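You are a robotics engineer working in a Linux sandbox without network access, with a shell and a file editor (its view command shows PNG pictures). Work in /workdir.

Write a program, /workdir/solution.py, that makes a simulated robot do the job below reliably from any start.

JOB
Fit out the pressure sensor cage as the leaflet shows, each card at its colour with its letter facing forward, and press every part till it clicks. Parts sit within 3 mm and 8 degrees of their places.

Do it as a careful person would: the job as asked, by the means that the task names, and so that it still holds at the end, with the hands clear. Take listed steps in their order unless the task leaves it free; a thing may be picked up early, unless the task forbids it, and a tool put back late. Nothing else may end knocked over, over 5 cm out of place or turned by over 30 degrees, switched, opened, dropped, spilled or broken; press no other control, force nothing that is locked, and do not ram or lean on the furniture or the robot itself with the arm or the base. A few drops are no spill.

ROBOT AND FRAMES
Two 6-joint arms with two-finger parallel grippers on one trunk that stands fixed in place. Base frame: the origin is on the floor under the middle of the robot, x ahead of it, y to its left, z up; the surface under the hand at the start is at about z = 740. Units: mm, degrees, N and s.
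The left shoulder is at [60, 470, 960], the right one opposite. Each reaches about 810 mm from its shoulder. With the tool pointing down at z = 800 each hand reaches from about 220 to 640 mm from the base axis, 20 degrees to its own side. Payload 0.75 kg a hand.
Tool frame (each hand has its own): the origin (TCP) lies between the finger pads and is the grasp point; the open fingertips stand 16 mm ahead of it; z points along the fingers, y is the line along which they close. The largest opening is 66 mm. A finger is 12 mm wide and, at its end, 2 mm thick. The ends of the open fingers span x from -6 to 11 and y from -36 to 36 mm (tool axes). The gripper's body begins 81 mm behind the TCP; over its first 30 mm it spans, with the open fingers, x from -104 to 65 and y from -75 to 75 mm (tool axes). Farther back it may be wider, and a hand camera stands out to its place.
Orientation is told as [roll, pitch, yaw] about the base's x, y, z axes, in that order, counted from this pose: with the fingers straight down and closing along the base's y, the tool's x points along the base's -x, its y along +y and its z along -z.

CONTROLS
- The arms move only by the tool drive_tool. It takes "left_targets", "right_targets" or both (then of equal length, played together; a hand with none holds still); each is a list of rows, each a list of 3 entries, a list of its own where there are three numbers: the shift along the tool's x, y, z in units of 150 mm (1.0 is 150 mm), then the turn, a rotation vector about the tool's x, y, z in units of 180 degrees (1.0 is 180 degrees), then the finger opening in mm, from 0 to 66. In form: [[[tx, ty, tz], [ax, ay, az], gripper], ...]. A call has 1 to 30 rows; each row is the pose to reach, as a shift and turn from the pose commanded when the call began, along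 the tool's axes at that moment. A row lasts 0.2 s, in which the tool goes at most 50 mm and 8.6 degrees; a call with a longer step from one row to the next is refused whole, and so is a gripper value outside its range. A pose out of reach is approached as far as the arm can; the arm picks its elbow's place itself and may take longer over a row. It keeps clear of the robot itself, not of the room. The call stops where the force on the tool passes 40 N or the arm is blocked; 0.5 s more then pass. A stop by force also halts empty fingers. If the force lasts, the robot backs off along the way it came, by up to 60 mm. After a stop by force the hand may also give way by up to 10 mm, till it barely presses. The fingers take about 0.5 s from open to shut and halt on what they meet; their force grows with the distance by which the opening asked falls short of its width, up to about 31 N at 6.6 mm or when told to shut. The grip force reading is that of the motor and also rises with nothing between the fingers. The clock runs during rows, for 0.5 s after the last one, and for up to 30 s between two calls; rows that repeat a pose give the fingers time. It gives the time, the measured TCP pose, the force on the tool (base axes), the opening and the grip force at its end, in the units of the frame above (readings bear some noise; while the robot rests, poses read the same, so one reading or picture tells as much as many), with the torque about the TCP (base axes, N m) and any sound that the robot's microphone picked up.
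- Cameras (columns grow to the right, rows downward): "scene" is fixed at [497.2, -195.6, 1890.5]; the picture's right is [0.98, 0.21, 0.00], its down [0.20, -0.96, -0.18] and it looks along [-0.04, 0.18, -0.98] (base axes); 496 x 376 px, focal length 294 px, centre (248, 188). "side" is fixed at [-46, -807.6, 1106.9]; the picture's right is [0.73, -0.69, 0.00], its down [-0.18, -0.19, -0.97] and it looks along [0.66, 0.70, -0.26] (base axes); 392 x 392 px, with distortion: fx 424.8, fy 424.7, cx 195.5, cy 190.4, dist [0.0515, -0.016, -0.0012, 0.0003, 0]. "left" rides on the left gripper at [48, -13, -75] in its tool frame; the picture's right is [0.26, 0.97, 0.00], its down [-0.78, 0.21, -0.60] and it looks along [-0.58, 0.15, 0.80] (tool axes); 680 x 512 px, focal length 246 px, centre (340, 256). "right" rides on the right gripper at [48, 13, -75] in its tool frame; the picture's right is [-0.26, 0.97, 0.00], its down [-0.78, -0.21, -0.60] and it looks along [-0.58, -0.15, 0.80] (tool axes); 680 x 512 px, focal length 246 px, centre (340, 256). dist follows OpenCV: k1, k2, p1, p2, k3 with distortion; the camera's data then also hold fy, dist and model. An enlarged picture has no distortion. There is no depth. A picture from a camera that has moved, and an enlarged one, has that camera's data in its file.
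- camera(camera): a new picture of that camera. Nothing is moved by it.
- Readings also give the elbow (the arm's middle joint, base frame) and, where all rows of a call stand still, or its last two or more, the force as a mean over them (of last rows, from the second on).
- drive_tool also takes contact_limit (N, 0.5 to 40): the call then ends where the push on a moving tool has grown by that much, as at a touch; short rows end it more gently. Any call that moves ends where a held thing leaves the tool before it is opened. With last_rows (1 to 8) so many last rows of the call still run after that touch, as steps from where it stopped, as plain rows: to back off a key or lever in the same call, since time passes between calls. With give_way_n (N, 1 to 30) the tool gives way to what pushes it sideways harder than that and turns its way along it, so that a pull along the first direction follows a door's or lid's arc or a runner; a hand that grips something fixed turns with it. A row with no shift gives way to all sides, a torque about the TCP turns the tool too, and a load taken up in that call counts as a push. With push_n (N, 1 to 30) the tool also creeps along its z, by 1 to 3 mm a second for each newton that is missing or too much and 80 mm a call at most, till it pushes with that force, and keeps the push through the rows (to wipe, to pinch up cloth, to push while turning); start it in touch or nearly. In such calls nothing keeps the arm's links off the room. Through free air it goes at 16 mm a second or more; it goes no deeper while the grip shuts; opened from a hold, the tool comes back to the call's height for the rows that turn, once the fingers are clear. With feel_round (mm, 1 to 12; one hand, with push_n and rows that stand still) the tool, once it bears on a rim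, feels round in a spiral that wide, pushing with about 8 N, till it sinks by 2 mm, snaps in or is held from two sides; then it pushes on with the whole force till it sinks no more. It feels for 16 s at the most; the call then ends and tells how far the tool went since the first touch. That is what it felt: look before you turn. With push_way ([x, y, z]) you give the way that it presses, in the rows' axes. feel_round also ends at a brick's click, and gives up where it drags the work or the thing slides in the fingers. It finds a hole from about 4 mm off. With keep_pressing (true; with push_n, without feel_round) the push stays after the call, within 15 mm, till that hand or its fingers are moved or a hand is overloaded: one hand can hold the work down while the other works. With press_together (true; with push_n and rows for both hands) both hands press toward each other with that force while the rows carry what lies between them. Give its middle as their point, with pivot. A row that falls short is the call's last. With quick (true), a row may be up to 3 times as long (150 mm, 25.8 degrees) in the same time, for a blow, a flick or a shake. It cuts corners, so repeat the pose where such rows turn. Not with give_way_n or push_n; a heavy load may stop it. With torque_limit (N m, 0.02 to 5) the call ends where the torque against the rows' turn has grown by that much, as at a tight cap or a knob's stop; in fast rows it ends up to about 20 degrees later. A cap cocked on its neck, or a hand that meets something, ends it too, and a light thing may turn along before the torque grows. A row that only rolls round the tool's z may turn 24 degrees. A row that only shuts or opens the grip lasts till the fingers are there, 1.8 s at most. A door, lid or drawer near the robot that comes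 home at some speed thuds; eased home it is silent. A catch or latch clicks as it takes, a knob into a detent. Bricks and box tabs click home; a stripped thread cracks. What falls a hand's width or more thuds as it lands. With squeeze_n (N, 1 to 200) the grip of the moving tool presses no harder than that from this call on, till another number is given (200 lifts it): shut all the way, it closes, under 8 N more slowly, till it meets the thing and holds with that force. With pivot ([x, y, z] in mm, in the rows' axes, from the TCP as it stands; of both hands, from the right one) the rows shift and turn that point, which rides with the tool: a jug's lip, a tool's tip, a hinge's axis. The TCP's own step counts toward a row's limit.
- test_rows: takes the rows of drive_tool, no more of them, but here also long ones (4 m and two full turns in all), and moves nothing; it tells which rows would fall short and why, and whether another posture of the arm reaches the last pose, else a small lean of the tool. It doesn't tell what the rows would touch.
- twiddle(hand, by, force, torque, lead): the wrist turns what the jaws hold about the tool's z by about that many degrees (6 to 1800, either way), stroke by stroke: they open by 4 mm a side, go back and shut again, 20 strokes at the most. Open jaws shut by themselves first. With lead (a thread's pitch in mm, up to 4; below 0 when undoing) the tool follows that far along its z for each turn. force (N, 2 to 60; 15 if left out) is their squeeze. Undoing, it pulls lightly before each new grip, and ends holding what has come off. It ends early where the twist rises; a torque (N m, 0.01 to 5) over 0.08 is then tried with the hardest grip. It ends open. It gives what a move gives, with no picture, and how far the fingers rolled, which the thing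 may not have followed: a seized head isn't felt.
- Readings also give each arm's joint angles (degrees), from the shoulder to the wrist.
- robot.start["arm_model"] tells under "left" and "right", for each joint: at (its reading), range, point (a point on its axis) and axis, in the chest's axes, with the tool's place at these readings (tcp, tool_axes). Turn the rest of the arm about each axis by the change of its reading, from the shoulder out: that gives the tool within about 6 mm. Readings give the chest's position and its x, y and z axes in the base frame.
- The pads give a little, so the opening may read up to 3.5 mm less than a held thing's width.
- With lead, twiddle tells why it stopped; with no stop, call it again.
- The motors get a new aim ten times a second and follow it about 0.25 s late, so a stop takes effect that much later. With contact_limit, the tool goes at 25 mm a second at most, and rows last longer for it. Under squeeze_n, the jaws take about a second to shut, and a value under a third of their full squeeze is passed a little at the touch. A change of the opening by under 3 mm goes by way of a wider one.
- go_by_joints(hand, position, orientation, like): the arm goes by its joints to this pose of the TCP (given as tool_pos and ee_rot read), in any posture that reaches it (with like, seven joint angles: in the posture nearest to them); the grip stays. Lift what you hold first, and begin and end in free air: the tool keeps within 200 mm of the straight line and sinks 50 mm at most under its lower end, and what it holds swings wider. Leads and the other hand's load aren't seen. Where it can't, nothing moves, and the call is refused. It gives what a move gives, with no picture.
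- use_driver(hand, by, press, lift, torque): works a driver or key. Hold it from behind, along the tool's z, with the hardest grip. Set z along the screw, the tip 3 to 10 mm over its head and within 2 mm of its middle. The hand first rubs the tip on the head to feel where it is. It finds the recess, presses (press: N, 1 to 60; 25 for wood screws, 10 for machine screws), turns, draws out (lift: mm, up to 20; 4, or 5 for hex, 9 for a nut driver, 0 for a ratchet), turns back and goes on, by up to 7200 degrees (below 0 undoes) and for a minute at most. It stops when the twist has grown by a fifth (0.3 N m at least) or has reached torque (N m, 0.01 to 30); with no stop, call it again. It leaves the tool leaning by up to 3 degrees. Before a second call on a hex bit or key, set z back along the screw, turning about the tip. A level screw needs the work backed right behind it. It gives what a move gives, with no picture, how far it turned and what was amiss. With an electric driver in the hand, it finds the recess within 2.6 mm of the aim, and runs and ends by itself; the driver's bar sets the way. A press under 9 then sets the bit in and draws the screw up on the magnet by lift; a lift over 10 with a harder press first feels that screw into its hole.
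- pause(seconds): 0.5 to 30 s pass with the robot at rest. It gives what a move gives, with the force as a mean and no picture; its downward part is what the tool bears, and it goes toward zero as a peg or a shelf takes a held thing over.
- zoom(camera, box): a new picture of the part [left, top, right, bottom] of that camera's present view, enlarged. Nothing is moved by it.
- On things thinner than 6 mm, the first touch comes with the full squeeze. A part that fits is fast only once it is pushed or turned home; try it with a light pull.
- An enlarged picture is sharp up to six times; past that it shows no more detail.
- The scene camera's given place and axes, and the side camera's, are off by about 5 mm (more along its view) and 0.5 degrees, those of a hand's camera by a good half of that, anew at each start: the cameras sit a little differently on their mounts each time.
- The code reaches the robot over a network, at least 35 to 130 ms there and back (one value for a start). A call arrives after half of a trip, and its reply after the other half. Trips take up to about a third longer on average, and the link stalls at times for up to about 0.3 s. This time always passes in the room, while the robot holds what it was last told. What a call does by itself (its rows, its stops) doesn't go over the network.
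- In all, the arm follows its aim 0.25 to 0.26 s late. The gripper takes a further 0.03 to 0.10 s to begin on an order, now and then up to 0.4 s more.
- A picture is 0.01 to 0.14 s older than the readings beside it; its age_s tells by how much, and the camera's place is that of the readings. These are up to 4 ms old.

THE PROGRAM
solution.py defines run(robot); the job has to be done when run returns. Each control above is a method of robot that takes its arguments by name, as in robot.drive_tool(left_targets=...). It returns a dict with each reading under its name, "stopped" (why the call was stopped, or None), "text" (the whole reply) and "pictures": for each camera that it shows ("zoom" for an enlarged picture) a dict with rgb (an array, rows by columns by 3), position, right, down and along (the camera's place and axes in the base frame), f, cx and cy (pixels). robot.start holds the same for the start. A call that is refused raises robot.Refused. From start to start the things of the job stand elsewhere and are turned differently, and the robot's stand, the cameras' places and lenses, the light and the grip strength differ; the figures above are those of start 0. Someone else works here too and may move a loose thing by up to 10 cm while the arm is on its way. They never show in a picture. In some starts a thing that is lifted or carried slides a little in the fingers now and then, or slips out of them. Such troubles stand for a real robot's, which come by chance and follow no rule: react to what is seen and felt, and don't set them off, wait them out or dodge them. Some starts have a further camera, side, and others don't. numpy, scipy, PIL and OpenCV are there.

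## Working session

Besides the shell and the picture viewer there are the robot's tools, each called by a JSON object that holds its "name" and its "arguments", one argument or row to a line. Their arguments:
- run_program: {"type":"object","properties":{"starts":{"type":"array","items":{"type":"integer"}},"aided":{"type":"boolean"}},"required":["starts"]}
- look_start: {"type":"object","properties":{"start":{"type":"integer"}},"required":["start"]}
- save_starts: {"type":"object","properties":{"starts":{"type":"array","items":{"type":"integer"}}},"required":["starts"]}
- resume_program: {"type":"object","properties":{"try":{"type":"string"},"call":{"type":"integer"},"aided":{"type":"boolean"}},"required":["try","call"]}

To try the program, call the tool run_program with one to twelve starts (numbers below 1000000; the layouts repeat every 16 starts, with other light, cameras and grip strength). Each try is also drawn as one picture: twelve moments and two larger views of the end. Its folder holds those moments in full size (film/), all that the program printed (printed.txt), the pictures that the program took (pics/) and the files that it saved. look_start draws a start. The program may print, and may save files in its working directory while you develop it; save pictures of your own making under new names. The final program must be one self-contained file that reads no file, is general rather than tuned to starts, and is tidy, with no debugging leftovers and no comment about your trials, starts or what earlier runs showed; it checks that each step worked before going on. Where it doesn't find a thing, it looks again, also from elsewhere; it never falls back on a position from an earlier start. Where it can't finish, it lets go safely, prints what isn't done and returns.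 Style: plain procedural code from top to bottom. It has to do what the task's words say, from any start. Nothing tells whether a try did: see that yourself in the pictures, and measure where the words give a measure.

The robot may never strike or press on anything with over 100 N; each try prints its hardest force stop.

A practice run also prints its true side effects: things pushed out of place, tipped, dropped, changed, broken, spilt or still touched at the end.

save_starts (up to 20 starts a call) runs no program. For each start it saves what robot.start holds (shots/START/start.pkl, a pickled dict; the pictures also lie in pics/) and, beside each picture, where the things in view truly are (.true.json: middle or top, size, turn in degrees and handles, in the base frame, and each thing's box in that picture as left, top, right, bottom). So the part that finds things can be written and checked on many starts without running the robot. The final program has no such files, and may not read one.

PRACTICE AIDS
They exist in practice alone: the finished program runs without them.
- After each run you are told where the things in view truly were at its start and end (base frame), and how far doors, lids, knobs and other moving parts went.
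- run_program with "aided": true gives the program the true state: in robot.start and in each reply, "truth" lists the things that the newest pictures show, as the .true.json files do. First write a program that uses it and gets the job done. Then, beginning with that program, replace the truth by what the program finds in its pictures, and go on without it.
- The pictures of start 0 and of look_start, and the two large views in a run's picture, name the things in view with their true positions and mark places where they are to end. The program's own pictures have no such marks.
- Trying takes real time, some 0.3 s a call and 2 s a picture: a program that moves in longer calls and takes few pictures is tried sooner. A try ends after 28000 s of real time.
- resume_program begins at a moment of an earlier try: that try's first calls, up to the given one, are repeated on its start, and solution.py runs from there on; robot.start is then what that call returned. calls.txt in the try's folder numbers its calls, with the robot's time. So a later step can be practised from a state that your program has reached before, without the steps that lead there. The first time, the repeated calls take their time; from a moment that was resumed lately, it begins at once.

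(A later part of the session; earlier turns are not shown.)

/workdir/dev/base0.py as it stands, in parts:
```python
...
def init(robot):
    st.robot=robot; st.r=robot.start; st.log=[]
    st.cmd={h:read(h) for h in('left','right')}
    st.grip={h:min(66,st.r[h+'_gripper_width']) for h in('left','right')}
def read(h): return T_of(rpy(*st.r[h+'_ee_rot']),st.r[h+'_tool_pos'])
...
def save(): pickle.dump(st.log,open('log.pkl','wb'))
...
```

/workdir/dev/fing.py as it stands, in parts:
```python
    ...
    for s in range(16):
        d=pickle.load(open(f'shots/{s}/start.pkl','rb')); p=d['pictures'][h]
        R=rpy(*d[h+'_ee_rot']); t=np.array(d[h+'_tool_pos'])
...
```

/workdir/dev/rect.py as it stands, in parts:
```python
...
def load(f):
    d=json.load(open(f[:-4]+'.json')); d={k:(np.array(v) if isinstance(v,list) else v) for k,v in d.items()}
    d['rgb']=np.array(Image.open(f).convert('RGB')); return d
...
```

View /workdir/dev/m.png

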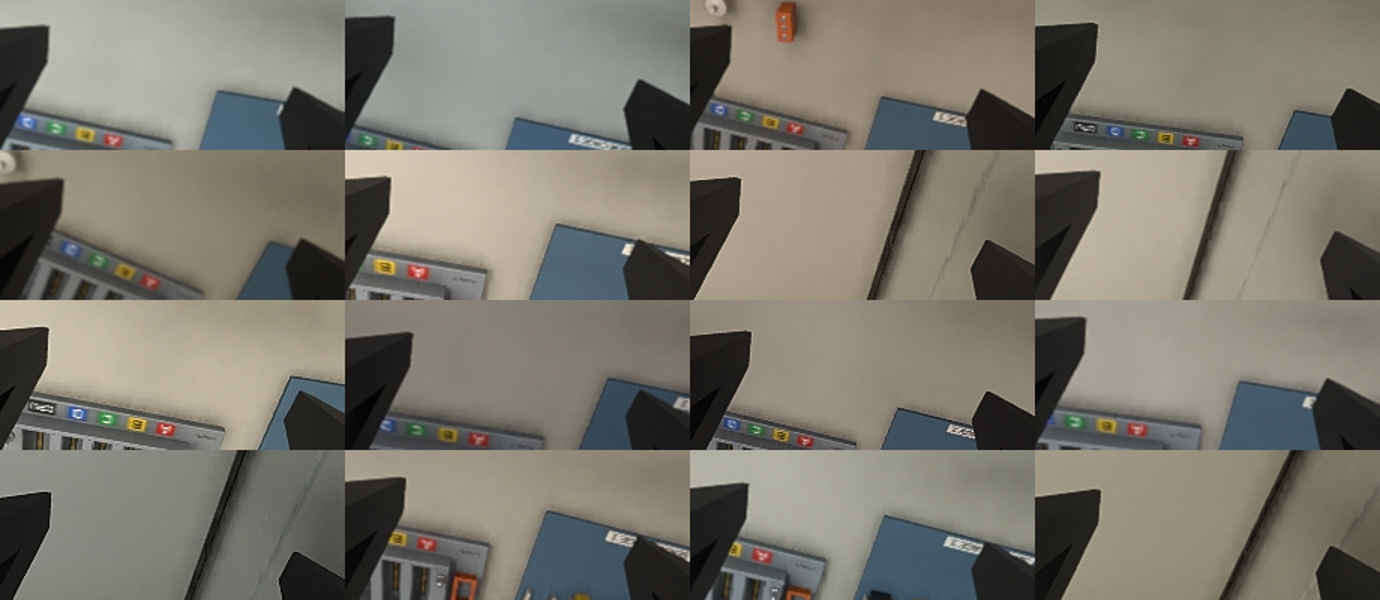

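```bash
mkdir -p /workdir/src; cd /workdir; cat > src/10_geom.py <<'E'
import cv2
import numpy as np
from scipy.optimize import least_squares
from scipy.spatial.transform import Rotation

# ---------------------------------------------------------------- poses
# A pose is a 4 x 4 matrix; lengths are in mm and angles in degrees.

X, Y, Z = np.eye(3)
DOWN = np.diag([-1.0, 1.0, -1.0])  # tool axes with the fingers straight down
inv = np.linalg.inv
norm = np.linalg.norm


def unit(v):
    v = np.asarray(v, float)
    return v / np.maximum(norm(v, axis=-1, keepdims=True), 1e-9)


def turn(vector):
    return Rotation.from_rotvec(vector, degrees=True).as_matrix()


def turn_of(R):
    return Rotation.from_matrix(R[:3, :3]).as_rotvec(degrees=True)


def pose(p=(0, 0, 0), R=None):
    T = np.eye(4)
    T[:3, 3] = p
    if R is not None:
        T[:3, :3] = R
    return T


def flat_pose(x, y, z, yaw=0.0):
    return pose((x, y, z), turn(Z * yaw))


def yaw_of(T):
    return np.degrees(np.arctan2(T[1, 0], T[0, 0]))


def apply(T, points):
    return np.asarray(points, float) @ T[:3, :3].T + T[:3, 3]


def from_six(d):
    return pose(d[:3], turn(d[3:6]))


def to_six(T):
    return np.r_[T[:3, 3], turn_of(T)]


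def angle_between(a, b):
    return np.degrees(np.arccos(np.clip(np.sum(unit(a) * unit(b), -1), -1, 1)))


def wrap(angle, period=360.0):
    return (angle + period / 2) % period - period / 2

E
cat > src/20_model.py <<'E'

# ---------------------------------------------------------------- shape models
# A model holds solids (for hiding) and sample points on its edges (for fitting).
# Each sample is a row: point, tangent, the two faces' normals, rounding, hue, weight.

PLAIN = np.zeros(3)


def hue_of(rgb):
    v = np.log(np.asarray(rgb, float) + 25)
    return unit(v - v.mean())


def edge_rows(points, tangent, n1, n2, rounding=0.0, hue=PLAIN, weight=1.0):
    count = len(points)
    parts = [points, tangent, n1, n2, [rounding], hue, [weight]]
    return np.hstack([np.broadcast_to(np.asarray(a, float), (count, np.shape(a)[-1])) for a in parts])


def line_rows(a, b, n1, n2, spacing, **look):
    a, b = np.asarray(a, float), np.asarray(b, float)
    count = max(2, int(round(norm(b - a) / spacing)))
    t = (np.arange(count)[:, None] + 0.5) / count
    return edge_rows(a + t * (b - a), unit(b - a), n1, n2, **look)


def ring_rows(x, y, z, radius, up, spacing, flat=False, **look):
    a = np.linspace(0, 2 * np.pi, max(12, int(2 * np.pi * radius / spacing)), endpoint=False)
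    out = np.stack([np.cos(a), np.sin(a), 0 * a], 1)
    rounding = look.get("rounding", 0.0)
    points = [x, y, z - up * rounding] + (radius - rounding) * out
    return edge_rows(points, np.cross(Z, out), up * Z, out * (1e-3 if flat else 1), **look)


def new_model(spacing):
    return {"spacing": spacing, "boxes": [], "tubes": [], "rows": [], "marks": []}


def add_box(model, xs, ys, zs, rounding=0.0, edges=True, **look):
    lo, hi = np.sort(np.array([xs, ys, zs], float), 1).T
    model["boxes"].append((lo, hi, rounding))
    for k in range(3 if edges else 0):
        i, j = (k + 1) % 3, (k + 2) % 3
        for si in (-1, 1):
            for sj in (-1, 1):
                a, b = lo + rounding, hi - rounding
                a[i] = b[i] = b[i] if si > 0 else a[i]
                a[j] = b[j] = b[j] if sj > 0 else a[j]
                n1, n2 = si * np.eye(3)[i], sj * np.eye(3)[j]
                model["rows"].append(line_rows(a, b, n1, n2, model["spacing"], rounding=rounding, **look))


def add_tube(model, x, y, zs, radii, rounding=0.0, **look):
    radii = np.broadcast_to(radii, 2)
    model["tubes"].append((x, y, *zs, *radii, rounding, look))
    for z, radius, up in zip(zs, radii, (-1, 1)):
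        model["rows"].append(ring_rows(x, y, z, radius, up, model["spacing"], rounding=rounding, **look))


def add_label(model, centre, u, v, **look):
    """A flat rectangle with half sides u and v that faces along u x v."""
    centre, u, v = (np.asarray(a, float) for a in (centre, u, v))
    face = unit(np.cross(u, v))
    for out, along in ((u, v), (-u, v), (v, u), (-v, u)):
        ends = centre + out - along, centre + out + along
        model["marks"].append(line_rows(*ends, face, 1e-3 * unit(out), model["spacing"], **look))


def add_spot(model, x, y, z, radius, up=1, **look):
    model["marks"].append(ring_rows(x, y, z, radius, up, model["spacing"], flat=True, **look))


def inside(model, points):
    hit = np.zeros(len(points), bool)
    for lo, hi, _ in model["boxes"]:
        hit |= np.all((points > lo) & (points < hi), 1)
    for x, y, z0, z1, r0, r1, _, _ in model["tubes"]:
        z = points[:, 2]
        hit |= (z > z0) & (z < z1) & (norm(points[:, :2] - (x, y), axis=1) < r0 + (r1 - r0) * (z - z0) / (z1 - z0))
    return hit


def finish_model(model):
    """Drops the edges that are buried or lie flush with a neighbour."""
    rows = np.vstack(model["rows"])
    n1, n2 = rows[:, 6:9], rows[:, 9:12]
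    corner = rows[:, :3] + rows[:, 12:13] * (n1 + n2)
    filled = sum(inside(model, corner + 0.3 * (a * n1 + b * n2)).astype(int) for a in (-1, 1) for b in (-1, 1))
    model["rows"] = np.vstack([rows[(filled <= 1) | (filled == 3)]] + model["marks"])
    return model


def hidden_by(model, points, eye):
    """Which points the model's solids hide from the eye (all in the model's frame)."""
    ray = eye - points
    ray[np.abs(ray) < 1e-9] = 1e-9
    hit = np.zeros(len(points), bool)
    for lo, hi, rounding in model["boxes"]:
        slack = 0.12 + 0.32 * rounding
        a, b = (lo + slack - points) / ray, (hi - slack - points) / ray
        hit |= np.maximum(np.minimum(a, b).max(1), 0) < np.minimum(np.maximum(a, b).min(1), 1)
    for x, y, z0, z1, r0, r1, rounding, _ in model["tubes"]:
        slack = 0.12 + 0.32 * rounding
        a, b = (z0 + slack - points[:, 2]) / ray[:, 2], (z1 - slack - points[:, 2]) / ray[:, 2]
        first, last = np.maximum(np.minimum(a, b), 0), np.minimum(np.maximum(a, b), 1)
        start, way = points[:, :2] - (x, y), ray[:, :2]
        t = np.clip(-np.sum(start * way, 1) / np.sum(way * way, 1), first, last)
        hit |= (first < last) & (norm(start + t[:, None] * way, axis=1) < min(r0, r1) - slack)
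    return hit


def outline(model, eye):
    """The edges that face the eye: points, outward directions, hues and weights."""
    rows = [model["rows"]]
    for x, y, z0, z1, r0, r1, rounding, look in model["tubes"]:
        to_eye = eye[:2] - (x, y)
        slope = (r1 - r0) / (z1 - z0)
        cosine = (r0 + slope * (eye[2] - z0)) / max(norm(to_eye), 1e-6)
        for side in (-1, 1) if abs(cosine) < 0.95 else ():
            a = np.arctan2(to_eye[1], to_eye[0]) + side * np.arccos(cosine)
            out = np.array([np.cos(a), np.sin(a), 0])
            ends = [x, y, z0 + rounding] + r0 * out, [x, y, z1 - rounding] + r1 * out
            rows.append(line_rows(*ends, unit(eye - ends[0]), out, model["spacing"], **look))
    rows = np.vstack(rows)
    points, tangent, n1, n2 = (rows[:, k:k + 3] for k in (0, 3, 6, 9))
    view = unit(eye - points)
    face1, face2 = np.sum(n1 * view, 1), np.sum(n2 * view, 1)
    flat = norm(n2, axis=1) < 0.5
    crease = (np.minimum(face1, face2) > 0.02) & ~flat
    out = unit(np.cross(tangent, view))
    out *= np.where(np.sum(out * np.where(flat[:, None], n2, n1 + n2), 1) < 0, -1, 1)[:, None]
    points = points + rows[:, 12:13] * np.where(crease[:, None], unit(n1 + n2), out)
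    hue = np.where(crease[:, None], 0, rows[:, 13:16])
    weight = rows[:, 16] * np.where(crease, 0.6 / (1 + rows[:, 12]), 1)
    seen = np.where(flat, face1 > 0.15, np.maximum(face1, face2) > 0.05)
    seen &= (np.abs(np.sum(tangent * view, 1)) < 0.97) & (weight > 0)
    seen[seen] = ~hidden_by(model, points[seen] + 0.3 * view[seen], eye)
    return points[seen], out[seen], hue[seen], weight[seen]

E
cat > src/30_vision.py <<'E'

# ---------------------------------------------------------------- fitting models to pictures
# A view is a picture with its lens; poses of things are given in the camera's frame here.


def make_view(picture, mask=None):
    rgb = cv2.GaussianBlur(picture["rgb"].astype(np.float32), (0, 0), 0.8)
    return {"rgb": rgb, "f": picture["f"], "c": np.array([picture["cx"], picture["cy"]]) - 0.5, "mask": mask}


def project(view, points):
    return view["c"] + view["f"] * points[..., :2] / np.maximum(points[..., 2:], 1.0)


def visible_edges(view, model, T, others=()):
    """Edge samples of the model at T that show in the view: points (model frame), pixels, normals, hues, weights."""
    points, out, hue, weight = outline(model, inv(T)[:3, 3])
    in_camera = apply(T, points)
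    pixels = project(view, in_camera)
    normals = unit(project(view, apply(T, points + 0.01 * out)) - pixels)
    height, width = view["rgb"].shape[:2]
    seen = np.all((pixels > 4) & (pixels < (width - 5, height - 5)), 1) & (in_camera[:, 2] > 15)
    for other, place in others:
        back = inv(place)
        nearer = in_camera[seen] - 0.5 * unit(in_camera[seen])
        seen[seen] = ~hidden_by(other, apply(back, nearer), back[:3, 3])
    if view["mask"] is not None:
        column, row = pixels[seen].round().astype(int).T
        seen[seen] = in_camera[seen, 2] < view["mask"][row, column]
    return points[seen], pixels[seen], normals[seen], hue[seen], weight[seen]


def edge_peaks(view, pixels, normals, hue, reach):
    """Offsets (pixels, along the normals) and strengths (0 to 1) of the edges near each sample."""
    steps = np.arange(-reach - 2, reach + 3, dtype=np.float32)
    profile = 0
    for side in (-1.3, 0, 1.3):
        at = pixels[:, None] + steps[:, None] * normals[:, None] + side * (normals[:, None, ::-1] * (1, -1))
        profile = profile + cv2.remap(view["rgb"], at.astype(np.float32), None, cv2.INTER_LINEAR,
                                      borderMode=cv2.BORDER_REPLICATE) / 3
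    outer, inner = profile[:, 2:], profile[:, :-2]
    change = (inner - outer) / (0.5 * (inner + outer) + 25)
    tinted = norm(hue, axis=1)[:, None] > 0
    strength = np.where(tinted, 1.5 * np.einsum("nlc,nc->nl", change, hue), norm(change, axis=2) / 1.7)
    sharp = norm(inner - outer, axis=2)
    before, middle, after = sharp[:, :-2], sharp[:, 1:-1], sharp[:, 2:]
    peak = (middle >= before) & (middle > after)
    offsets = steps[2:-2] + np.where(peak, 0.5 * (before - after) / np.minimum(before - 2 * middle + after, -1e-6), 0)
    strength = np.maximum(strength[:, 1:-1] - 0.008, 0) * peak
    return offsets, strength / (strength + 0.06)


def pixel_jacobian(view, T, points, normals):
    """How each sample moves along its normal for a small shift and turn in the model's frame."""
    p = apply(T, points)
    along = view["f"] / p[:, 2:] * np.c_[normals, -np.sum(normals * p[:, :2], 1) / p[:, 2]] @ T[:3, :3]
    return np.c_[along, np.radians(np.cross(points, along))]


def fit_pose(views, model, T, prior, spread, reach, others=()):
    """Pulls the model's edges onto the pictures' edges, from reach (mm) away at the most.

    The pose is held near the prior by its covariance (spread). Gives the pose, the information
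    matrix of the pictures alone, the share of edges that were found and their number.
    """
    stiffness = inv(spread)
    information, share, count = np.zeros((6, 6)), 0.0, 0
    for stage in (1.0, 0.45, 0.2, 0.0):
        samples = []
        for view in views:
            points, pixels, normals, hue, weight = visible_edges(view, model, T, others)
            if len(points) > 5:
                scale = view["f"] / np.median(apply(T, points)[:, 2])
                finest = max(0.8, 0.16 * scale)
                width = max(finest, 0.5 * stage * reach * scale)
                peaks = edge_peaks(view, pixels, normals, hue, int(2.5 * width) + 2)
                samples.append((view, points, pixels, normals, weight, peaks, width, finest, scale))
        if not samples:
            return T, np.zeros((6, 6)), 0.0, 0
        for shrink in (1.0, 1.0, 0.8, 0.65, 0.5):
            information, pull, found, total, count = np.zeros((6, 6)), np.zeros(6), 0.0, 0.0, 0
            for view, points, pixels, normals, weight, (offsets, strength), width, finest, scale in samples:
                now = np.sum((project(view, apply(T, points)) - pixels) * normals, 1)
                sigma = max(finest, width * shrink)
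                gaps = offsets - now[:, None]
                likely = strength * np.exp(-0.5 * (gaps / sigma) ** 2)
                mass = likely.sum(1)
                gap = np.sum(likely * gaps, 1) / (mass + 1e-9)
                trust = weight * mass / (mass + 0.25) / (6 * max(sigma, 0.25 * scale) ** 2)
                J = pixel_jacobian(view, T, points, normals)
                information += J.T @ (trust[:, None] * J)
                pull += J.T @ (trust * gap)
                found += weight @ np.minimum(likely.max(1) / 0.3, 1)
                total += weight.sum()
                count += len(points)
            share = found / total
            step = np.linalg.solve(information + stiffness, pull - stiffness @ to_six(inv(prior) @ T))
            T = T @ from_six(step)
    return T, information, share, count


def response_maps(view, hues, shrink):
    """Edge strength for each hue and each of 16 directions, on a reduced picture."""
    small = cv2.resize(view["rgb"], None, fx=1 / shrink, fy=1 / shrink, interpolation=cv2.INTER_AREA)
    logs = np.log(small + 25)
    gx, gy = (cv2.Sobel(logs, cv2.CV_32F, *d, scale=0.25) for d in ((1, 0), (0, 1)))
    maps = {}
    for key, hue in enumerate(hues):
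        a, b = (1.5 * g @ hue.astype(np.float32) if hue.any() else g.mean(2) for g in (gx, gy))
        size = np.hypot(a, b) + 1e-6
        for k in range(16):
            along = -(a * np.float32(np.cos(k * np.pi / 8)) + b * np.float32(np.sin(k * np.pi / 8))) / size
            along = np.maximum(along, 0) if hue.any() else np.abs(along)
            value = along ** 6 * size / (size + 0.08)
            maps[key, k] = cv2.GaussianBlur(cv2.dilate(value, np.ones((2, 2), np.uint8)), (3, 3), 0.7)
    return maps


def search_pose(view, model, guesses, span, others=(), grain=1.0, best=1):
    """Slides each guess across the picture by up to span (mm); gives the best (score, pose) pairs."""
    centre = model["rows"][:, :3].mean(0)
    scale = view["f"] / max(apply(guesses[0], centre)[2], 20)
    shrink = max(1.0, grain * scale)
    reach = int(span * scale / shrink) + 1
    hues = np.unique(np.vstack([PLAIN, model["rows"][:, 13:16]]), axis=0)
    maps = {key: np.pad(m, reach + 1, constant_values=0.1) for key, m in response_maps(view, hues, shrink).items()}
    away = np.hypot(*np.mgrid[-reach:reach + 1, -reach:reach + 1]) / reach
    results = []
    for T in guesses:
        _, pixels, normals, hue, weight = visible_edges(view, model, T, others)
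        if len(pixels) < 8:
            continue
        chosen = slice(None, None, len(pixels) // 400 + 1)
        cells = ((pixels[chosen] + 0.5) / shrink).astype(int) + 1
        bins = np.round(np.arctan2(normals[chosen, 1], normals[chosen, 0]) * 8 / np.pi).astype(int) % 16
        keys = np.argmin(norm(hue[chosen, None] - hues, axis=2), 1)
        score = np.zeros(away.shape, np.float32)
        for (u, v), k, key, w in zip(cells, bins, keys, weight[chosen]):
            score += np.float32(w) * maps[key, k][v:v + 2 * reach + 1, u:u + 2 * reach + 1]
        score *= (1 - 0.1 * away ** 2) / weight[chosen].sum()
        row, column = np.unravel_index(score.argmax(), score.shape)
        middle = apply(T, centre)
        moved = middle + np.array([column - reach, row - reach, 0]) * shrink * middle[2] / view["f"]
        results.append((float(score.max()), pose(moved - middle) @ T))
    return sorted(results, key=lambda pair: -pair[0])[:best]

E
cat > dev/lib.py <<'E'
import glob,json,pickle,os,sys,time
_here=os.path.dirname(os.path.abspath(__file__))
for _f in sorted(glob.glob(_here+'/../src/[0-8]*.py')): exec(compile(open(_f).read(),_f,'exec'))
from PIL import Image
np.set_printoptions(precision=2,suppress=True,linewidth=170)
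def loadpic(f):
    d=json.load(open(f[:-4]+'.json')); d={k:(np.array(v) if isinstance(v,list) else v) for k,v in d.items()}
    d['rgb']=np.array(Image.open(f).convert('RGB')); return d
def campose(p):
    R=Rotation.from_matrix(np.stack([p['right'],p['down'],p['along']],1)).as_matrix(); return pose(p['position'],R)
def rpy(r): return Rotation.from_euler('xyz',r,degrees=True).as_matrix()@DOWN
def draw(view,items,others=(),s=1,gamma=.7):
    im=(255*(view['rgb']/255)**gamma).astype(np.uint8)
    im=cv2.resize(im,None,fx=s,fy=s,interpolation=cv2.INTER_CUBIC)
    for k,(m,T) in enumerate(items):
        _,px,n,hue,w=visible_edges(view,m,T,[o for j,o in enumerate(items) if j!=k]+list(others))
        for (u,v),hh in zip((px+.5)*s-.5,hue):
            cv2.circle(im,(int(round(u*16)),int(round(v*16))),14,(255,0,255) if hh.any() else (0,255,0),-1,cv2.LINE_AA,4)
    return im
def sheet(ims,out='dev/m.png',cols=3,scale=1):
    h=max(i.shape[0] for i in ims); w=max(i.shape[1] for i in ims)
    W=Image.new('RGB',(w*min(cols,len(ims)),h*((len(ims)+cols-1)//cols)))
    for k,i in enumerate(ims): W.paste(Image.fromarray(i),(k%cols*w,k//cols*h))
    W.resize((int(W.width*scale),int(W.height*scale)),Image.LANCZOS).save(out)
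def shots(run):
    out=[]
    for tag,r,p,c in pickle.load(open(f'{run}/log.pkl','rb')):
        if 'left_tool_pos' in r: last=r
        if tag=='cam': hand=list(p)[0]
        if p: out.append(dict(file=f"{run}/pics/{r['files'][0]}",hand=hand,kind=list(p)[0],r=last,cmd=c[hand] if hand in c else None,truth=r.get('truth')))
    return out
E
cat > /tmp/a.py <<'E'
import sys; sys.path.insert(0,'dev')
from lib import *
# finger features by triangulation over openings (start 10, left)
S=[s for s in shots('runs/006_start10') if s['hand']=='left' and s['kind']=='zoom'][:6]
ims=[]
for s in S[0:6:2]:
    a=loadpic(s['file'])['rgb']; ims.append((255*(a/255)**.5).astype('uint8'))
sheet(ims)
E
python3 /tmp/a.py
```

```text
(no output)
```

View /workdir/dev/m.png

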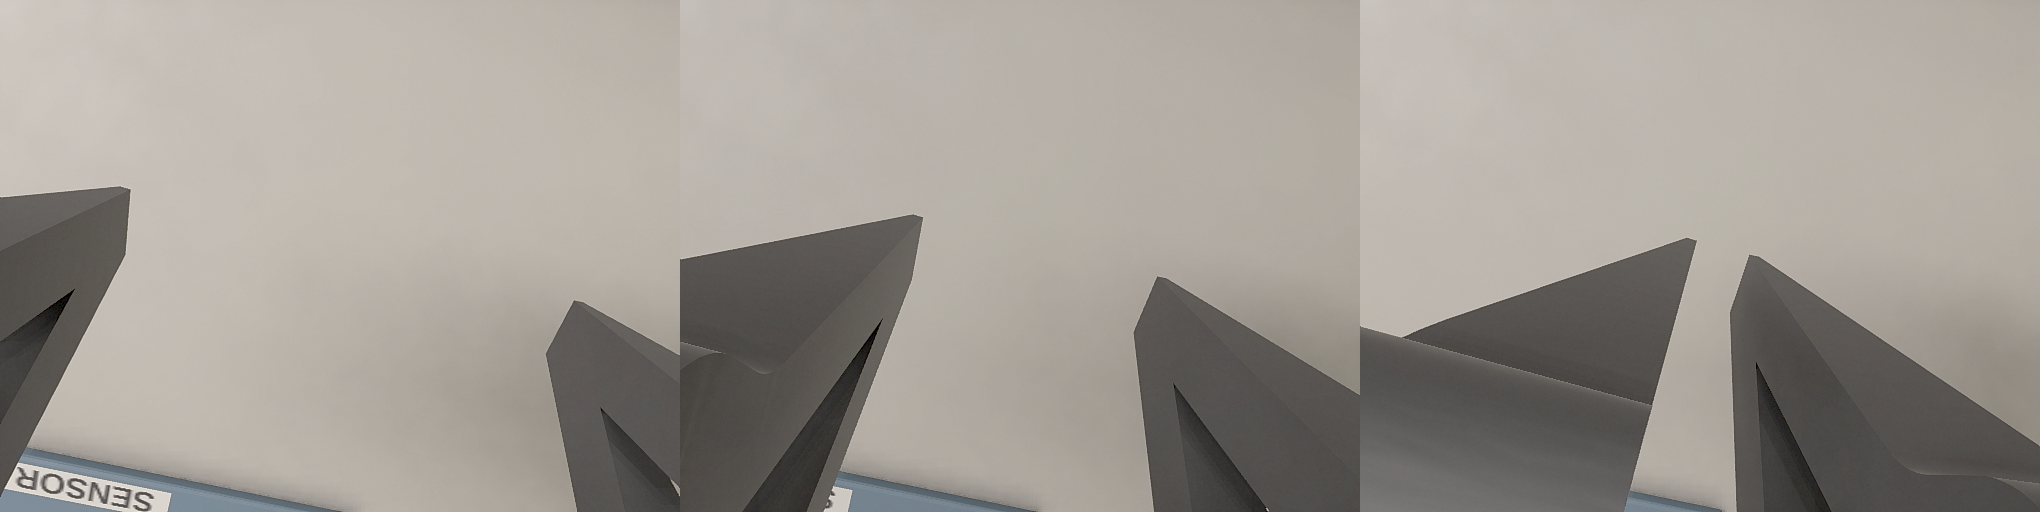

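```bash
cd /workdir; cat > /tmp/a.py <<'E'
import sys; sys.path.insert(0,'dev')
from lib import *
Rc=Rotation.from_rotvec([-31.1826,-23.9766,72.4309],degrees=True).as_matrix(); C=pose([48,-13,-75],Rc)
v={'f':246.3,'c':np.array([340,256.])}
def tri(obs,x0=(0,0,0)):
    f=lambda p: np.concatenate([project(v,apply(inv(C),[p[0],sg*(w/2+p[1]),p[2]]))-uv for sg,w,uv in obs])
    r=least_squares(f,x0); return r.x,np.abs(r.fun).max()
z=lambda u,vv:(220+u/2.8333,120+(vv-1)/2.8333)
print('A',tri([(-1,65.9,z(130,189)),(-1,34.6,z(243,217)),(-1,8,z(337,241)),(1,65.9,z(574,301)),(1,34.6,z(477,277)),(1,8,z(390,255))]))
print("A'",tri([(-1,65.9,z(121,186)),(-1,34.6,z(234,214)),(-1,8,z(328,238)),(1,65.9,z(583,303)),(1,34.6,z(486,279)),(1,8,z(399,257))]))
print('B',tri([(-1,65.9,z(126,254)),(-1,34.6,z(232,281)),(1,65.9,z(546,353)),(1,34.6,z(454,332)),(1,8,z(370,313))]))
print('hole tip',tri([(-1,65.9,z(74,289)),(-1,34.6,z(202,319)),(1,65.9,z(601,407)),(1,34.6,z(493,384)),(1,8,z(397,363))]))
print('hole far base',tri([(-1,65.9,(138,437)),(-1,49.9,(175,421)),(-1,34.6,(214,431)),(1,65.9,(478,456)),(1,49.9,(447,452)),(1,34.6,(424,453)),(1,20.3,(394,450))][2:],(0,0,-50)))
print('far base corner',tri([(-1,49.9,(168,447)),(1,65.9,(457,462)),(1,49.9,(430,460)),(1,34.6,(408,458)),(1,20.3,(381,456)),(1,8,(360,455))],(0,0,-50)))
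print('knuckle/base inner',tri([(-1,65.9,(35,338)),(-1,49.9,(116,337)),(-1,34.6,(186,350)),(-1,20.3,(250,357)),(-1,8,(299,364)),(1,65.9,(622,410)),(1,49.9,(581,406)),(1,34.6,(541,401)),(1,20.3,(497,393)),(1,8,(464,385))],(20,0,-50)))
print('knuckle/base outer',tri([(-1,20.3,(78,334)),(-1,8,(136,340)),(-1,.3,(184,342)),(1,20.3,(601,409)),(1,8,(570,404)),(1,.3,(546,397))],(20,20,-50)))
print('blade meets knuckle outer',tri([(-1,34.6,(156,222)),(-1,20.3,(203,233)),(-1,8,(237,239)),(-1,.3,(262,246))],(20,20,-30)))
E
python3 /tmp/a.py
```

```text
A (array([ 9.03, -1.08, 11.53]), np.float64(4.02046456726913))
A' (array([ 9.17,  0.13, 11.38]), np.float64(4.359622770659314))
B (array([ 0.18, -1.44, 10.58]), np.float64(4.013414309653626))
hole tip (array([ 3.19,  0.57, -5.3 ]), np.float64(4.2531074305397))
hole far base (array([-15.5 ,   5.87, -56.09]), np.float64(3.714880846417657))
far base corner (array([-30.78,   9.59, -53.89]), np.float64(7.2757714992646925))
knuckle/base inner (array([ 19.17,   6.15, -58.96]), np.float64(12.235694405093227))
knuckle/base outer (array([ 20.4 ,  23.58, -59.37]), np.float64(5.275288049556309))
blade meets knuckle outer (array([ 20.9 ,  20.03, -38.94]), np.float64(1.8309379463935898))
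```

```bash
cd /workdir; cat > dev/fitfinger.py <<'E'
import sys; sys.path.insert(0,'dev')
from lib import *
Rl=Rotation.from_rotvec([-31.1826,-23.9766,72.4309],degrees=True).as_matrix()
Rr=Rotation.from_rotvec([-25.6908,-33.3787,100.7848],degrees=True).as_matrix()
C={'left':pose([48,-13,-75],Rl),'right':pose([48,13,-75],Rr)}
obs=[];keys=[]
for s in range(16):
    d=pickle.load(open(f'shots/{s}/start.pkl','rb'))
    for h in C: obs.append(((s,h),make_view(d['pictures'][h]),66.0))
for s in (10,12):
    for h in C:
        for sh in [x for x in shots(f'runs/006_start{s}') if x['hand']==h][:10]:
            obs.append(((s,h),make_view(loadpic(sh['file'])),sh['r'][h+'_gripper_width']))
keys=sorted({o[0] for o in obs})
# A(3) A'(x,y) B(3) B2(x,y) K(x,y) 
p0=np.array([8,-.5,15, 8,1, -1,-.5,15, -22,5, 21,20.])
def segs(p):
    A=p[:3];A1=np.array([p[3],p[4],p[2]]);B=p[5:8];B2=np.array([p[8],p[9],-45]);K=np.array([p[10],p[11],-35])
    return [(A,B,4),(B,B2,14),(A1,A1+.75*(K-A1),12),(A1,A,1)],(A+B+B2+K)/4
def pts(p,sg,w):
    S,mid=segs(p); P=[];Tn=[]
    for a,b,n in S:
        t=(np.arange(n)[:,None]+.5)/n; P.append(a+t*(b-a)); Tn.append(np.tile(unit(b-a),(n,1)))
    f=lambda q:(q+[0,w/2,0])*[1,sg,1]
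    return f(np.vstack(P)),np.vstack(Tn)*[1,sg,1],f(mid)
x=np.r_[p0,np.zeros(6*len(keys))]
for it,(reach,sig) in enumerate([(16,8),(10,4),(6,2),(4,1),(3,1)]):
    data=[]
    for key,v,w in obs:
        k=keys.index(key); T=inv(C[key[1]]@from_six(x[12+6*k:18+6*k])); sc=v['f']/246
        for sg in(-1,1):
            P,Tn,mid=pts(x[:12],sg,w); px=project(v,apply(T,P)); t=unit(project(v,apply(T,P+.01*Tn))-px); n=t[:,::-1]*[1,-1]
            n*=np.sign(np.sum(n*(px-project(v,apply(T,mid))),1))[:,None]
            off,st=edge_peaks(v,px,n,np.tile(-np.ones(3)/3,(len(px),1)),int(reach*sc))
            st=st/(1-st); j=st.argmax(1); i=np.arange(len(px))
            ok=(st[i,j]>2)&np.all((px>5)&(px<[675,507]),1)
            eye=inv(T)[:3,3]
            if sg*eye[1]>w/2-5 or (sg*eye[1]>0 and w<45): ok[:18]=False
            data.append((k,key[1],v,w,sg,px+off[i,j][:,None]*n,n,ok,sc))
    def res(x):
        out=[x[12:]/np.tile([2,2,2,.25,.25,.25],len(keys))*.5]
        for k,h,v,w,sg,tg,n,ok,sc in data:
            T=inv(C[h]@from_six(x[12+6*k:18+6*k]))
            out.append((np.sum((project(v,apply(T,pts(x[:12],sg,w)[0]))-tg)*n,1)/sc**.5)[ok])
        return np.concatenate(out)
    from scipy.sparse import lil_matrix
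    m=len(res(x)); Sp=lil_matrix((m,len(x))); r0=6*len(keys)
    for i in range(r0): Sp[i,12+i]=1
    for k,h,v,w,sg,tg,n,ok,sc in data: Sp[r0:r0+ok.sum(),:12]=1; Sp[r0:r0+ok.sum(),12+6*k:18+6*k]=1; r0+=ok.sum()
    r=least_squares(res,x,loss='soft_l1',f_scale=sig*.4,jac_sparsity=Sp,max_nfev=25,x_scale='jac'); x=r.x
    print(x[:12],np.median(np.abs(r.fun)),np.percentile(np.abs(r.fun),90),m)
D=x[12:].reshape(-1,6); print(D.mean(0),D.std(0))
for k in [(10,'left'),(10,'right'),(12,'left'),(12,'right')]: print(k,D[keys.index(k)])
pickle.dump({k:C[k[1]]@from_six(d) for k,d in zip(keys,D)},open('dev/mounts.pkl','wb'))
C0=C['left']@from_six(D[keys.index((10,'left'))])
v={'f':246.3,'c':np.array([340,256.])}
def tri(obs,x0=(0,0,0)):
    f=lambda p: np.concatenate([project(v,apply(inv(C0),[p[0],sg*(w/2+p[1]),p[2]]))-uv for sg,w,uv in obs])
    r=least_squares(f,x0); return r.x,np.abs(r.fun).max()
z=lambda u,vv:(220+u/2.8333,120+(vv-1)/2.8333)
print('hole tip',tri([(-1,65.9,z(74,289)),(-1,34.6,z(202,319)),(1,65.9,z(601,407)),(1,34.6,z(493,384)),(1,8,z(397,363))]))
print('hole far base',tri([(-1,34.6,(214,431)),(1,65.9,(478,456)),(1,49.9,(447,452)),(1,34.6,(424,453)),(1,20.3,(394,450))],(0,0,-50)))
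print('far base corner',tri([(-1,49.9,(168,447)),(1,65.9,(457,462)),(1,49.9,(430,460)),(1,34.6,(408,458)),(1,20.3,(381,456)),(1,8,(360,455))],(0,0,-50)))
print('knuckle/base inner',tri([(-1,65.9,(35,338)),(-1,49.9,(116,337)),(-1,34.6,(186,350)),(-1,20.3,(250,357)),(-1,8,(299,364)),(1,65.9,(622,410)),(1,49.9,(581,406)),(1,34.6,(541,401)),(1,20.3,(497,393)),(1,8,(464,385))],(20,0,-50)))
print('knuckle/base outer',tri([(-1,20.3,(78,334)),(-1,8,(136,340)),(-1,.3,(184,342)),(1,20.3,(601,409)),(1,8,(570,404)),(1,.3,(546,397))],(20,20,-50)))
print('blade meets knuckle outer',tri([(-1,34.6,(156,222)),(-1,20.3,(203,233)),(-1,8,(237,239)),(-1,.3,(262,246))],(20,20,-30)))
E
time python3 dev/fitfinger.py
```

```text
[  7.71  -0.15  14.65   8.44   1.5   -1.46  -0.11  14.31 -22.74   5.71  18.42  24.19] 0.18668498923289872 0.6279622281694651 3864
[  8.9   -0.13  15.16   8.27   1.92  -1.5   -0.15  15.08 -23.23   5.91  18.24  24.28] 0.10108563957994375 0.32873131159192615 3919
[  8.52  -0.01  15.43   8.27   1.78  -1.4   -0.17  15.   -23.24   5.95  18.28  24.24] 0.08393817605499646 0.29326444466982976 3909
[  8.51  -0.01  15.4    8.3    1.79  -1.35  -0.17  14.97 -23.21   5.96  18.32  24.19] 0.0807212356003165 0.2936221526482837 3912
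[  8.52  -0.01  15.39   8.32   1.79  -1.33  -0.17  14.96 -23.19   5.96  18.34  24.18] 0.08179183029568093 0.2897064585096469 3909
[-0.54 -0.02 -0.17 -0.03 -0.04 -0.02] [1.5  1.55 2.49 0.12 0.2  0.15]
(10, 'left') [-0.93 -0.32 -2.4   0.25  0.03 -0.17]
(10, 'right') [-1.69  2.82 -0.31 -0.25 -0.32 -0.19]
(12, 'left') [ 0.22 -3.97  0.11  0.06  0.26  0.11]
(12, 'right') [-2.71  1.    2.12  0.06 -0.28  0.06]
hole tip (array([ 1.83,  2.04, -2.02]), np.float64(0.31832273375124487))
hole far base (array([-18.07,   7.38, -56.28]), np.float64(2.3646219204663907))
far base corner (array([-34.26,  11.25, -53.92]), np.float64(7.55548717087953))
knuckle/base inner (array([ 18.98,   7.84, -59.67]), np.float64(9.49309238234207))
knuckle/base outer (array([ 19.36,  26.24, -59.55]), np.float64(7.559820286545005))
blade meets knuckle outer (array([ 22.4 ,  21.38, -40.62]), np.float64(1.8122221175711672))
real	0m33.863s
user	0m32.635s
sys	0m0.453s
```

```bash
cd /workdir; python3 - <<'E'
s=open('src/30_vision.py').read()
s=s.replace('def make_view(picture, mask=None):','def make_view(picture):').replace(', "mask": mask}','}')
s=s.replace('''    if view["mask"] is not None:
        column, row = pixels[seen].round().astype(int).T
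        seen[seen] = in_camera[seen, 2] < view["mask"][row, column]
''','')
open('src/30_vision.py','w').write(s)
E
cat > src/40_parts.py <<'E'

# ---------------------------------------------------------------- the things of the job

RGB = {"red": (190, 40, 35), "yellow": (220, 180, 25), "green": (35, 140, 65), "blue": (30, 70, 185),
       "orange": (215, 95, 30), "purple": (105, 50, 150), "board": (70, 105, 140), "brass": (170, 130, 55)}
HUE = {name: hue_of(rgb) for name, rgb in RGB.items()}
DARK, BRIGHT = -np.ones(3) / 2.6, np.ones(3) / 2.6


def finger_model(opening):
    """Both fingers in the tool frame: stacked boxes that hide, and the sharp edges of the tips."""
    model = new_model(2.0)
    for side in (-1, 1):
        def across(*ys):
            return side * (opening / 2 + np.array(ys))
        for z in np.arange(16.0, -58, -5.3):
            back = 20.5 - z
            add_box(model, (-2 - 0.365 * back, 9 + 0.2 * back), across(0.1 * back - 0.9, min(2.4 + 0.445 * back, 27)),
                    (z - 5.6, z), edges=False)
        add_box(model, (10, 25), across(4.5, 27), (-59, -38), edges=False)
        add_box(model, (10, 28.5), across(5, 27), (-57, -44), edges=False)
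        add_box(model, (-22, 22), across(5, 28), (-80, -57), edges=False)
    return model

E
cat > dev/cagefit.py <<'E'
import sys; sys.path.insert(0,'dev')
from lib import *
P0=dict(xh=55,zp=12,rp=1.5,x0=-25,x1=54,wall=5,zr=34,yl=100,yr=-100,ya=70.5,pitch=33,yc=-66,sw=9.5,cw=13.5,lx=-43.5,lh=8,lw=11,lcw=15,
 sy=120,sx=12,sxo=21,syo=13,swl=4.5,sz=23,fx=12,fy=-121,fr=10.5,fz=32,fh=4.8,px=-12,py=93.5,cr=6,cz=40,pr=2.8,pz=52,gx0=-13,gx1=32,gw=3.8,ch=1.0)
def cage(p,sp=3.):
    g=type('o',(),p); m=new_model(sp)
    add_box(m,(-g.xh,g.xh),(-140,140),(0,g.zp),rounding=g.rp)
    add_box(m,(g.x0,g.x0+g.wall),(g.yr,g.yl),(g.zp,g.zr)); add_box(m,(g.x1-g.wall,g.x1),(g.yr,g.yl),(g.zp,g.zr))
    ys=[g.ya-k*g.pitch for k in range(4)]+[g.yc]; hw=[g.sw]*4+[g.cw]
    e=[g.yl]+[v for y,h in zip(ys,hw) for v in(y+h,y-h)]+[g.yr]
    for k in range(6): add_box(m,(g.x0+g.wall,g.x1-g.wall),e[2*k:2*k+2],(g.zp,g.zr))
    for y,c in zip(ys,['red','yellow','green','blue',None]):
        add_label(m,(g.lx,y,g.zp+.1),g.lh*X,(g.lw if c else g.lcw)*Y,hue=HUE[c] if c else DARK,weight=1.5)
        add_label(m,((g.gx0+g.gx1)/2,y,g.zp+.1),(g.gx1-g.gx0)/2*X,g.gw*Y,hue=DARK)
    for s in(-1,1):
        add_box(m,(g.sx+s*g.sxo,g.sx+s*(g.sxo-g.swl)),(g.sy-g.syo,g.sy+g.syo),(g.zp,g.sz))
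        add_box(m,(g.sx-g.sxo+g.swl,g.sx+g.sxo-g.swl),(g.sy+s*g.syo,g.sy+s*(g.syo-g.swl)),(g.zp,g.sz))
        add_tube(m,g.px,s*g.py,(g.zr,g.cz),g.cr); add_tube(m,g.px,s*g.py,(g.cz,g.pz),g.pr)
    add_tube(m,g.fx,g.fy,(g.zp,g.fz),g.fr,hue=DARK); add_spot(m,g.fx,g.fy,g.fz+.1,g.fh,hue=DARK)
    return finish_model(m)
mounts=pickle.load(open('dev/mounts.pkl','rb'))
if __name__=='__main__':
    m=cage(P0); ims=[]
    for s,cp in((10,flat_pose(582,13,740,-1)),):
        for sh in [x for x in shots(f'runs/006_start{s}') if x['kind']=='zoom'][6:15]:
            h=sh['hand']; v=make_view(loadpic(sh['file'])); M=mounts[s,h]
            Tt=pose(sh['r'][h+'_tool_pos'],rpy(sh['r'][h+'_ee_rot'])); T0=inv(Tt@M)@cp
            oth=[(finger_model(sh['r'][h+'_gripper_width']),inv(M))]
            t=time.time()
            sc,T=search_pose(v,m,[T0@flat_pose(0,0,z,a) for a in(-4,0,4) for z in(-12,0,12)],35,oth,grain=1.5)[0]; t1=time.time()
            T,I,share,n=fit_pose([v],m,T,T0,np.diag([30,30,30,5,5,5.])**2,6,oth)
            print(sc,share,n,to_six(inv(Tt)@cp@inv(T)@inv(M)),t1-t,time.time()-t1)
            ims.append(draw(v,[(m,T)],oth))
    sheet(ims[:6])
E
python3 dev/cagefit.py
```

```text
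0.6082391738891602 0.7020720297927537 1263 [12.37 -2.08  6.57  0.94 -4.46 -0.71] 0.18672776222229004 0.06768488883972168
0.6235498189926147 0.5624648626721723 1360 [ -5.78  -0.06 -11.39  -1.22   1.79  -0.69] 0.1511688232421875 0.06822752952575684
0.5719360113143921 0.6789845585890094 1451 [-2.08 -0.56  0.6   1.38  0.04 -0.87] 0.16365647315979004 0.07157611846923828
0.6095402836799622 0.5547416425122523 1226 [-0.45 -0.07  0.82 -0.64 -1.81  0.09] 0.15080857276916504 0.06510782241821289
0.6141160726547241 0.6804364591135146 1134 [ 7.54 -2.69  4.72  0.41 -3.67 -0.16] 0.16131377220153809 0.062484025955200195
0.6191460490226746 0.7383745533324889 1173 [ 7.2  -1.41  4.8   1.39 -2.67 -0.27] 0.180009126663208 0.06281304359436035
0.6169049739837646 0.6165413608713732 1137 [ 1.97 -5.63 -2.89 -3.26 -1.66 -0.42] 0.15796875953674316 0.06442523002624512
0.6239910125732422 0.5941104258489105 1148 [ 8.63  1.    6.55  2.18 -3.95 -0.07] 0.14275503158569336 0.06370902061462402
0.6057350635528564 0.7172450796213449 1316 [-2.27 -0.23  1.44  0.64 -0.83 -0.8 ] 0.1750199794769287 0.06872153282165527
```

View /workdir/dev/m.png

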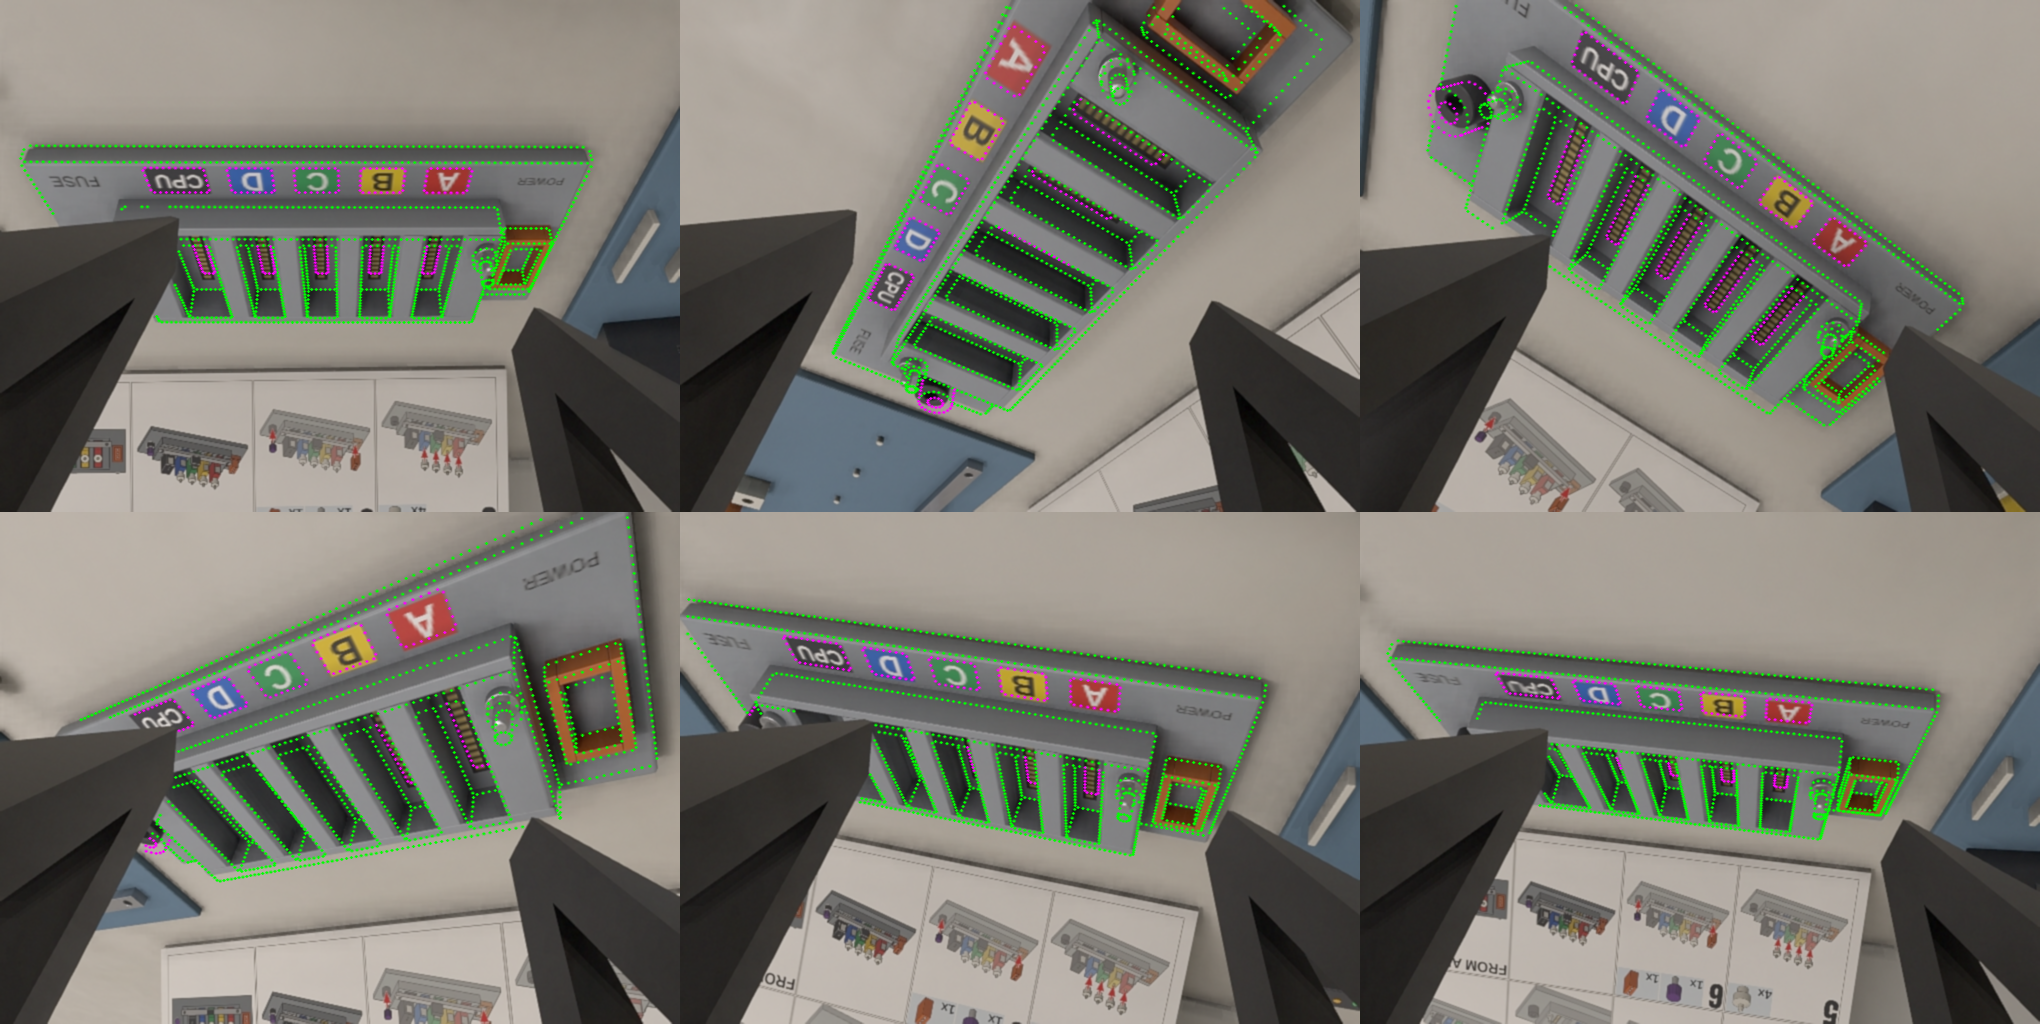

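```bash
cd /workdir; cat > dev/parfit.py <<'E'
from lib import *
from scipy.spatial import cKDTree
def parfit(build,p,obs,sched,fixed=(),psig=3.,spread=(30,30,30,5,5,5.)):
    """obs: list of dict(v,T,oth[,T0]); refines p and the poses"""
    p=dict(p); names=[k for k in p if k not in fixed]; p0=dict(p)
    K=np.diag(1/np.array(spread,float)**2)
    for o in obs: o.setdefault('T0',o['T'].copy())
    for sig in sched:
        m=build(p); ms=[build({**p,k:p[k]+.02}) for k in names]
        H=np.eye(len(names))/psig**2; b=np.array([p0[k]-p[k] for k in names])/psig**2; keep=[]; sh=[]
        for o in obs:
            v,T=o['v'],o['T']; eye=inv(T)[:3,3]
            P,px,n,hue,w=visible_edges(v,m,T,o['oth'])
            if len(P)<20: continue
            sc=v['f']/np.median(apply(T,P)[:,2]); s=max(.8,sig*sc)
            off,st=edge_peaks(v,px,n,hue,int(2.5*s)+2)
            lk=st*np.exp(-.5*(off/s)**2); mass=lk.sum(1); gap=(lk*off).sum(1)/(mass+1e-9); tr=w*mass/(mass+.25)/(6*s*s)
            sh.append(w@np.minimum(lk.max(1)/.3,1)/w.sum())
            J=pixel_jacobian(v,T,P,n); G=np.zeros((len(P),len(names)))
            for j,mm in enumerate(ms):
                Q=outline(mm,eye)[0]; d,i=cKDTree(Q).query(P)
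                G[:,j]=np.where(d<.1,np.sum(J[:,:3]*(Q[i]-P),1)/.02,0)
            A=J.T@(tr[:,None]*J)+K; B=J.T@(tr[:,None]*G); a=J.T@(tr*gap)-K@to_six(inv(o['T0'])@T); Ai=inv(A)
            H+=G.T@(tr[:,None]*G)-B.T@Ai@B; b+=G.T@(tr*gap)-B.T@Ai@a; keep.append((o,Ai,B,a))
        d=np.linalg.solve(H,b)*1.4
        for k,x in zip(names,d): p[k]+=x
        for o,Ai,B,a in keep:
            o['T']=o['T']@from_six(Ai@(a*1.4-B@d))
        print(sig,np.mean(sh).round(3),np.abs(d).max().round(2),flush=True)
    sd=np.sqrt(np.diag(inv(H)))
    print(', '.join(f'{k}={p[k]:.2f}'+(f'(±{s:.1f})' if s>.15 else '') for k,s in zip(names,sd)))
    return p
E
cat > /tmp/a.py <<'E'
import sys; sys.path.insert(0,'dev')
from cagefit import *
from parfit import parfit
P0.update(pz=48,zr=33,x0=-27)
m=cage(P0); obs=[]
for s,cp in((10,flat_pose(582,13,740,-1)),(12,flat_pose(580,-59,740,5))):
  for h in('left','right'):
    for sh in [x for x in shots(f'runs/006_start{s}') if x['kind']=='zoom' and x['hand']==h][6:16]:
        v=make_view(loadpic(sh['file'])); M=mounts[s,h]
        Tt=pose(sh['r'][h+'_tool_pos'],rpy(sh['r'][h+'_ee_rot'])); T0=inv(Tt@M)@cp
        oth=[(finger_model(sh['r'][h+'_gripper_width']),inv(M))]
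        sc,T=search_pose(v,m,[T0@flat_pose(0,0,z,a) for a in(-4,0,4) for z in(-12,0,12)],35,oth,grain=1.5)[0]
        T,I,share,n=fit_pose([v],m,T,T0,np.diag([30,30,30,5,5,5.])**2,6,oth)
        if share>.55: obs.append(dict(v=v,T=T,oth=oth,T0=T0))
print(len(obs))
p=parfit(lambda p:cage(p,4.),P0,obs,[1.5,1.5,1.2,1,.8,.6,.5,.4,.3,.3,.25,.25],fixed=('ch',))
m=cage(p); pickle.dump(p,open('dev/cage.pkl','wb'))
sheet([draw(o['v'],[(m,o['T'])],o['oth'],s=1.5) for o in obs[1::7][:4]],cols=2)
E
time python3 /tmp/a.py
```

```text
40
1.5 0.948 2.34
1.5 0.963 1.66
1.2 0.954 0.85
1 0.946 0.79
0.8 0.929 0.77
0.6 0.896 1.16
0.5 0.872 0.55
0.4 0.846 0.34
0.3 0.838 0.23
0.3 0.842 0.19
0.25 0.845 0.18
0.25 0.847 0.16
xh=55.33, zp=13.95, rp=1.78(±0.2), x0=-27.78, x1=48.13, wall=5.80, zr=34.63, yl=100.07, yr=-100.07, ya=70.06, pitch=33.00, yc=-66.03, sw=9.75, cw=13.75, lx=-44.34, lh=8.16, lw=10.83, lcw=14.93, sy=120.18, sx=7.14, sxo=21.13, syo=12.96, swl=4.23, sz=25.53, fx=7.09, fy=-120.30, fr=10.38, fz=31.18(±0.2), fh=4.63, px=-15.92, py=93.80, cr=5.13, cz=39.81, pr=1.78, pz=49.96(±0.2), gx0=-13.09(±0.3), gx1=28.06, gw=3.99
real	2m2.762s
user	2m15.509s
sys	0m0.891s
```

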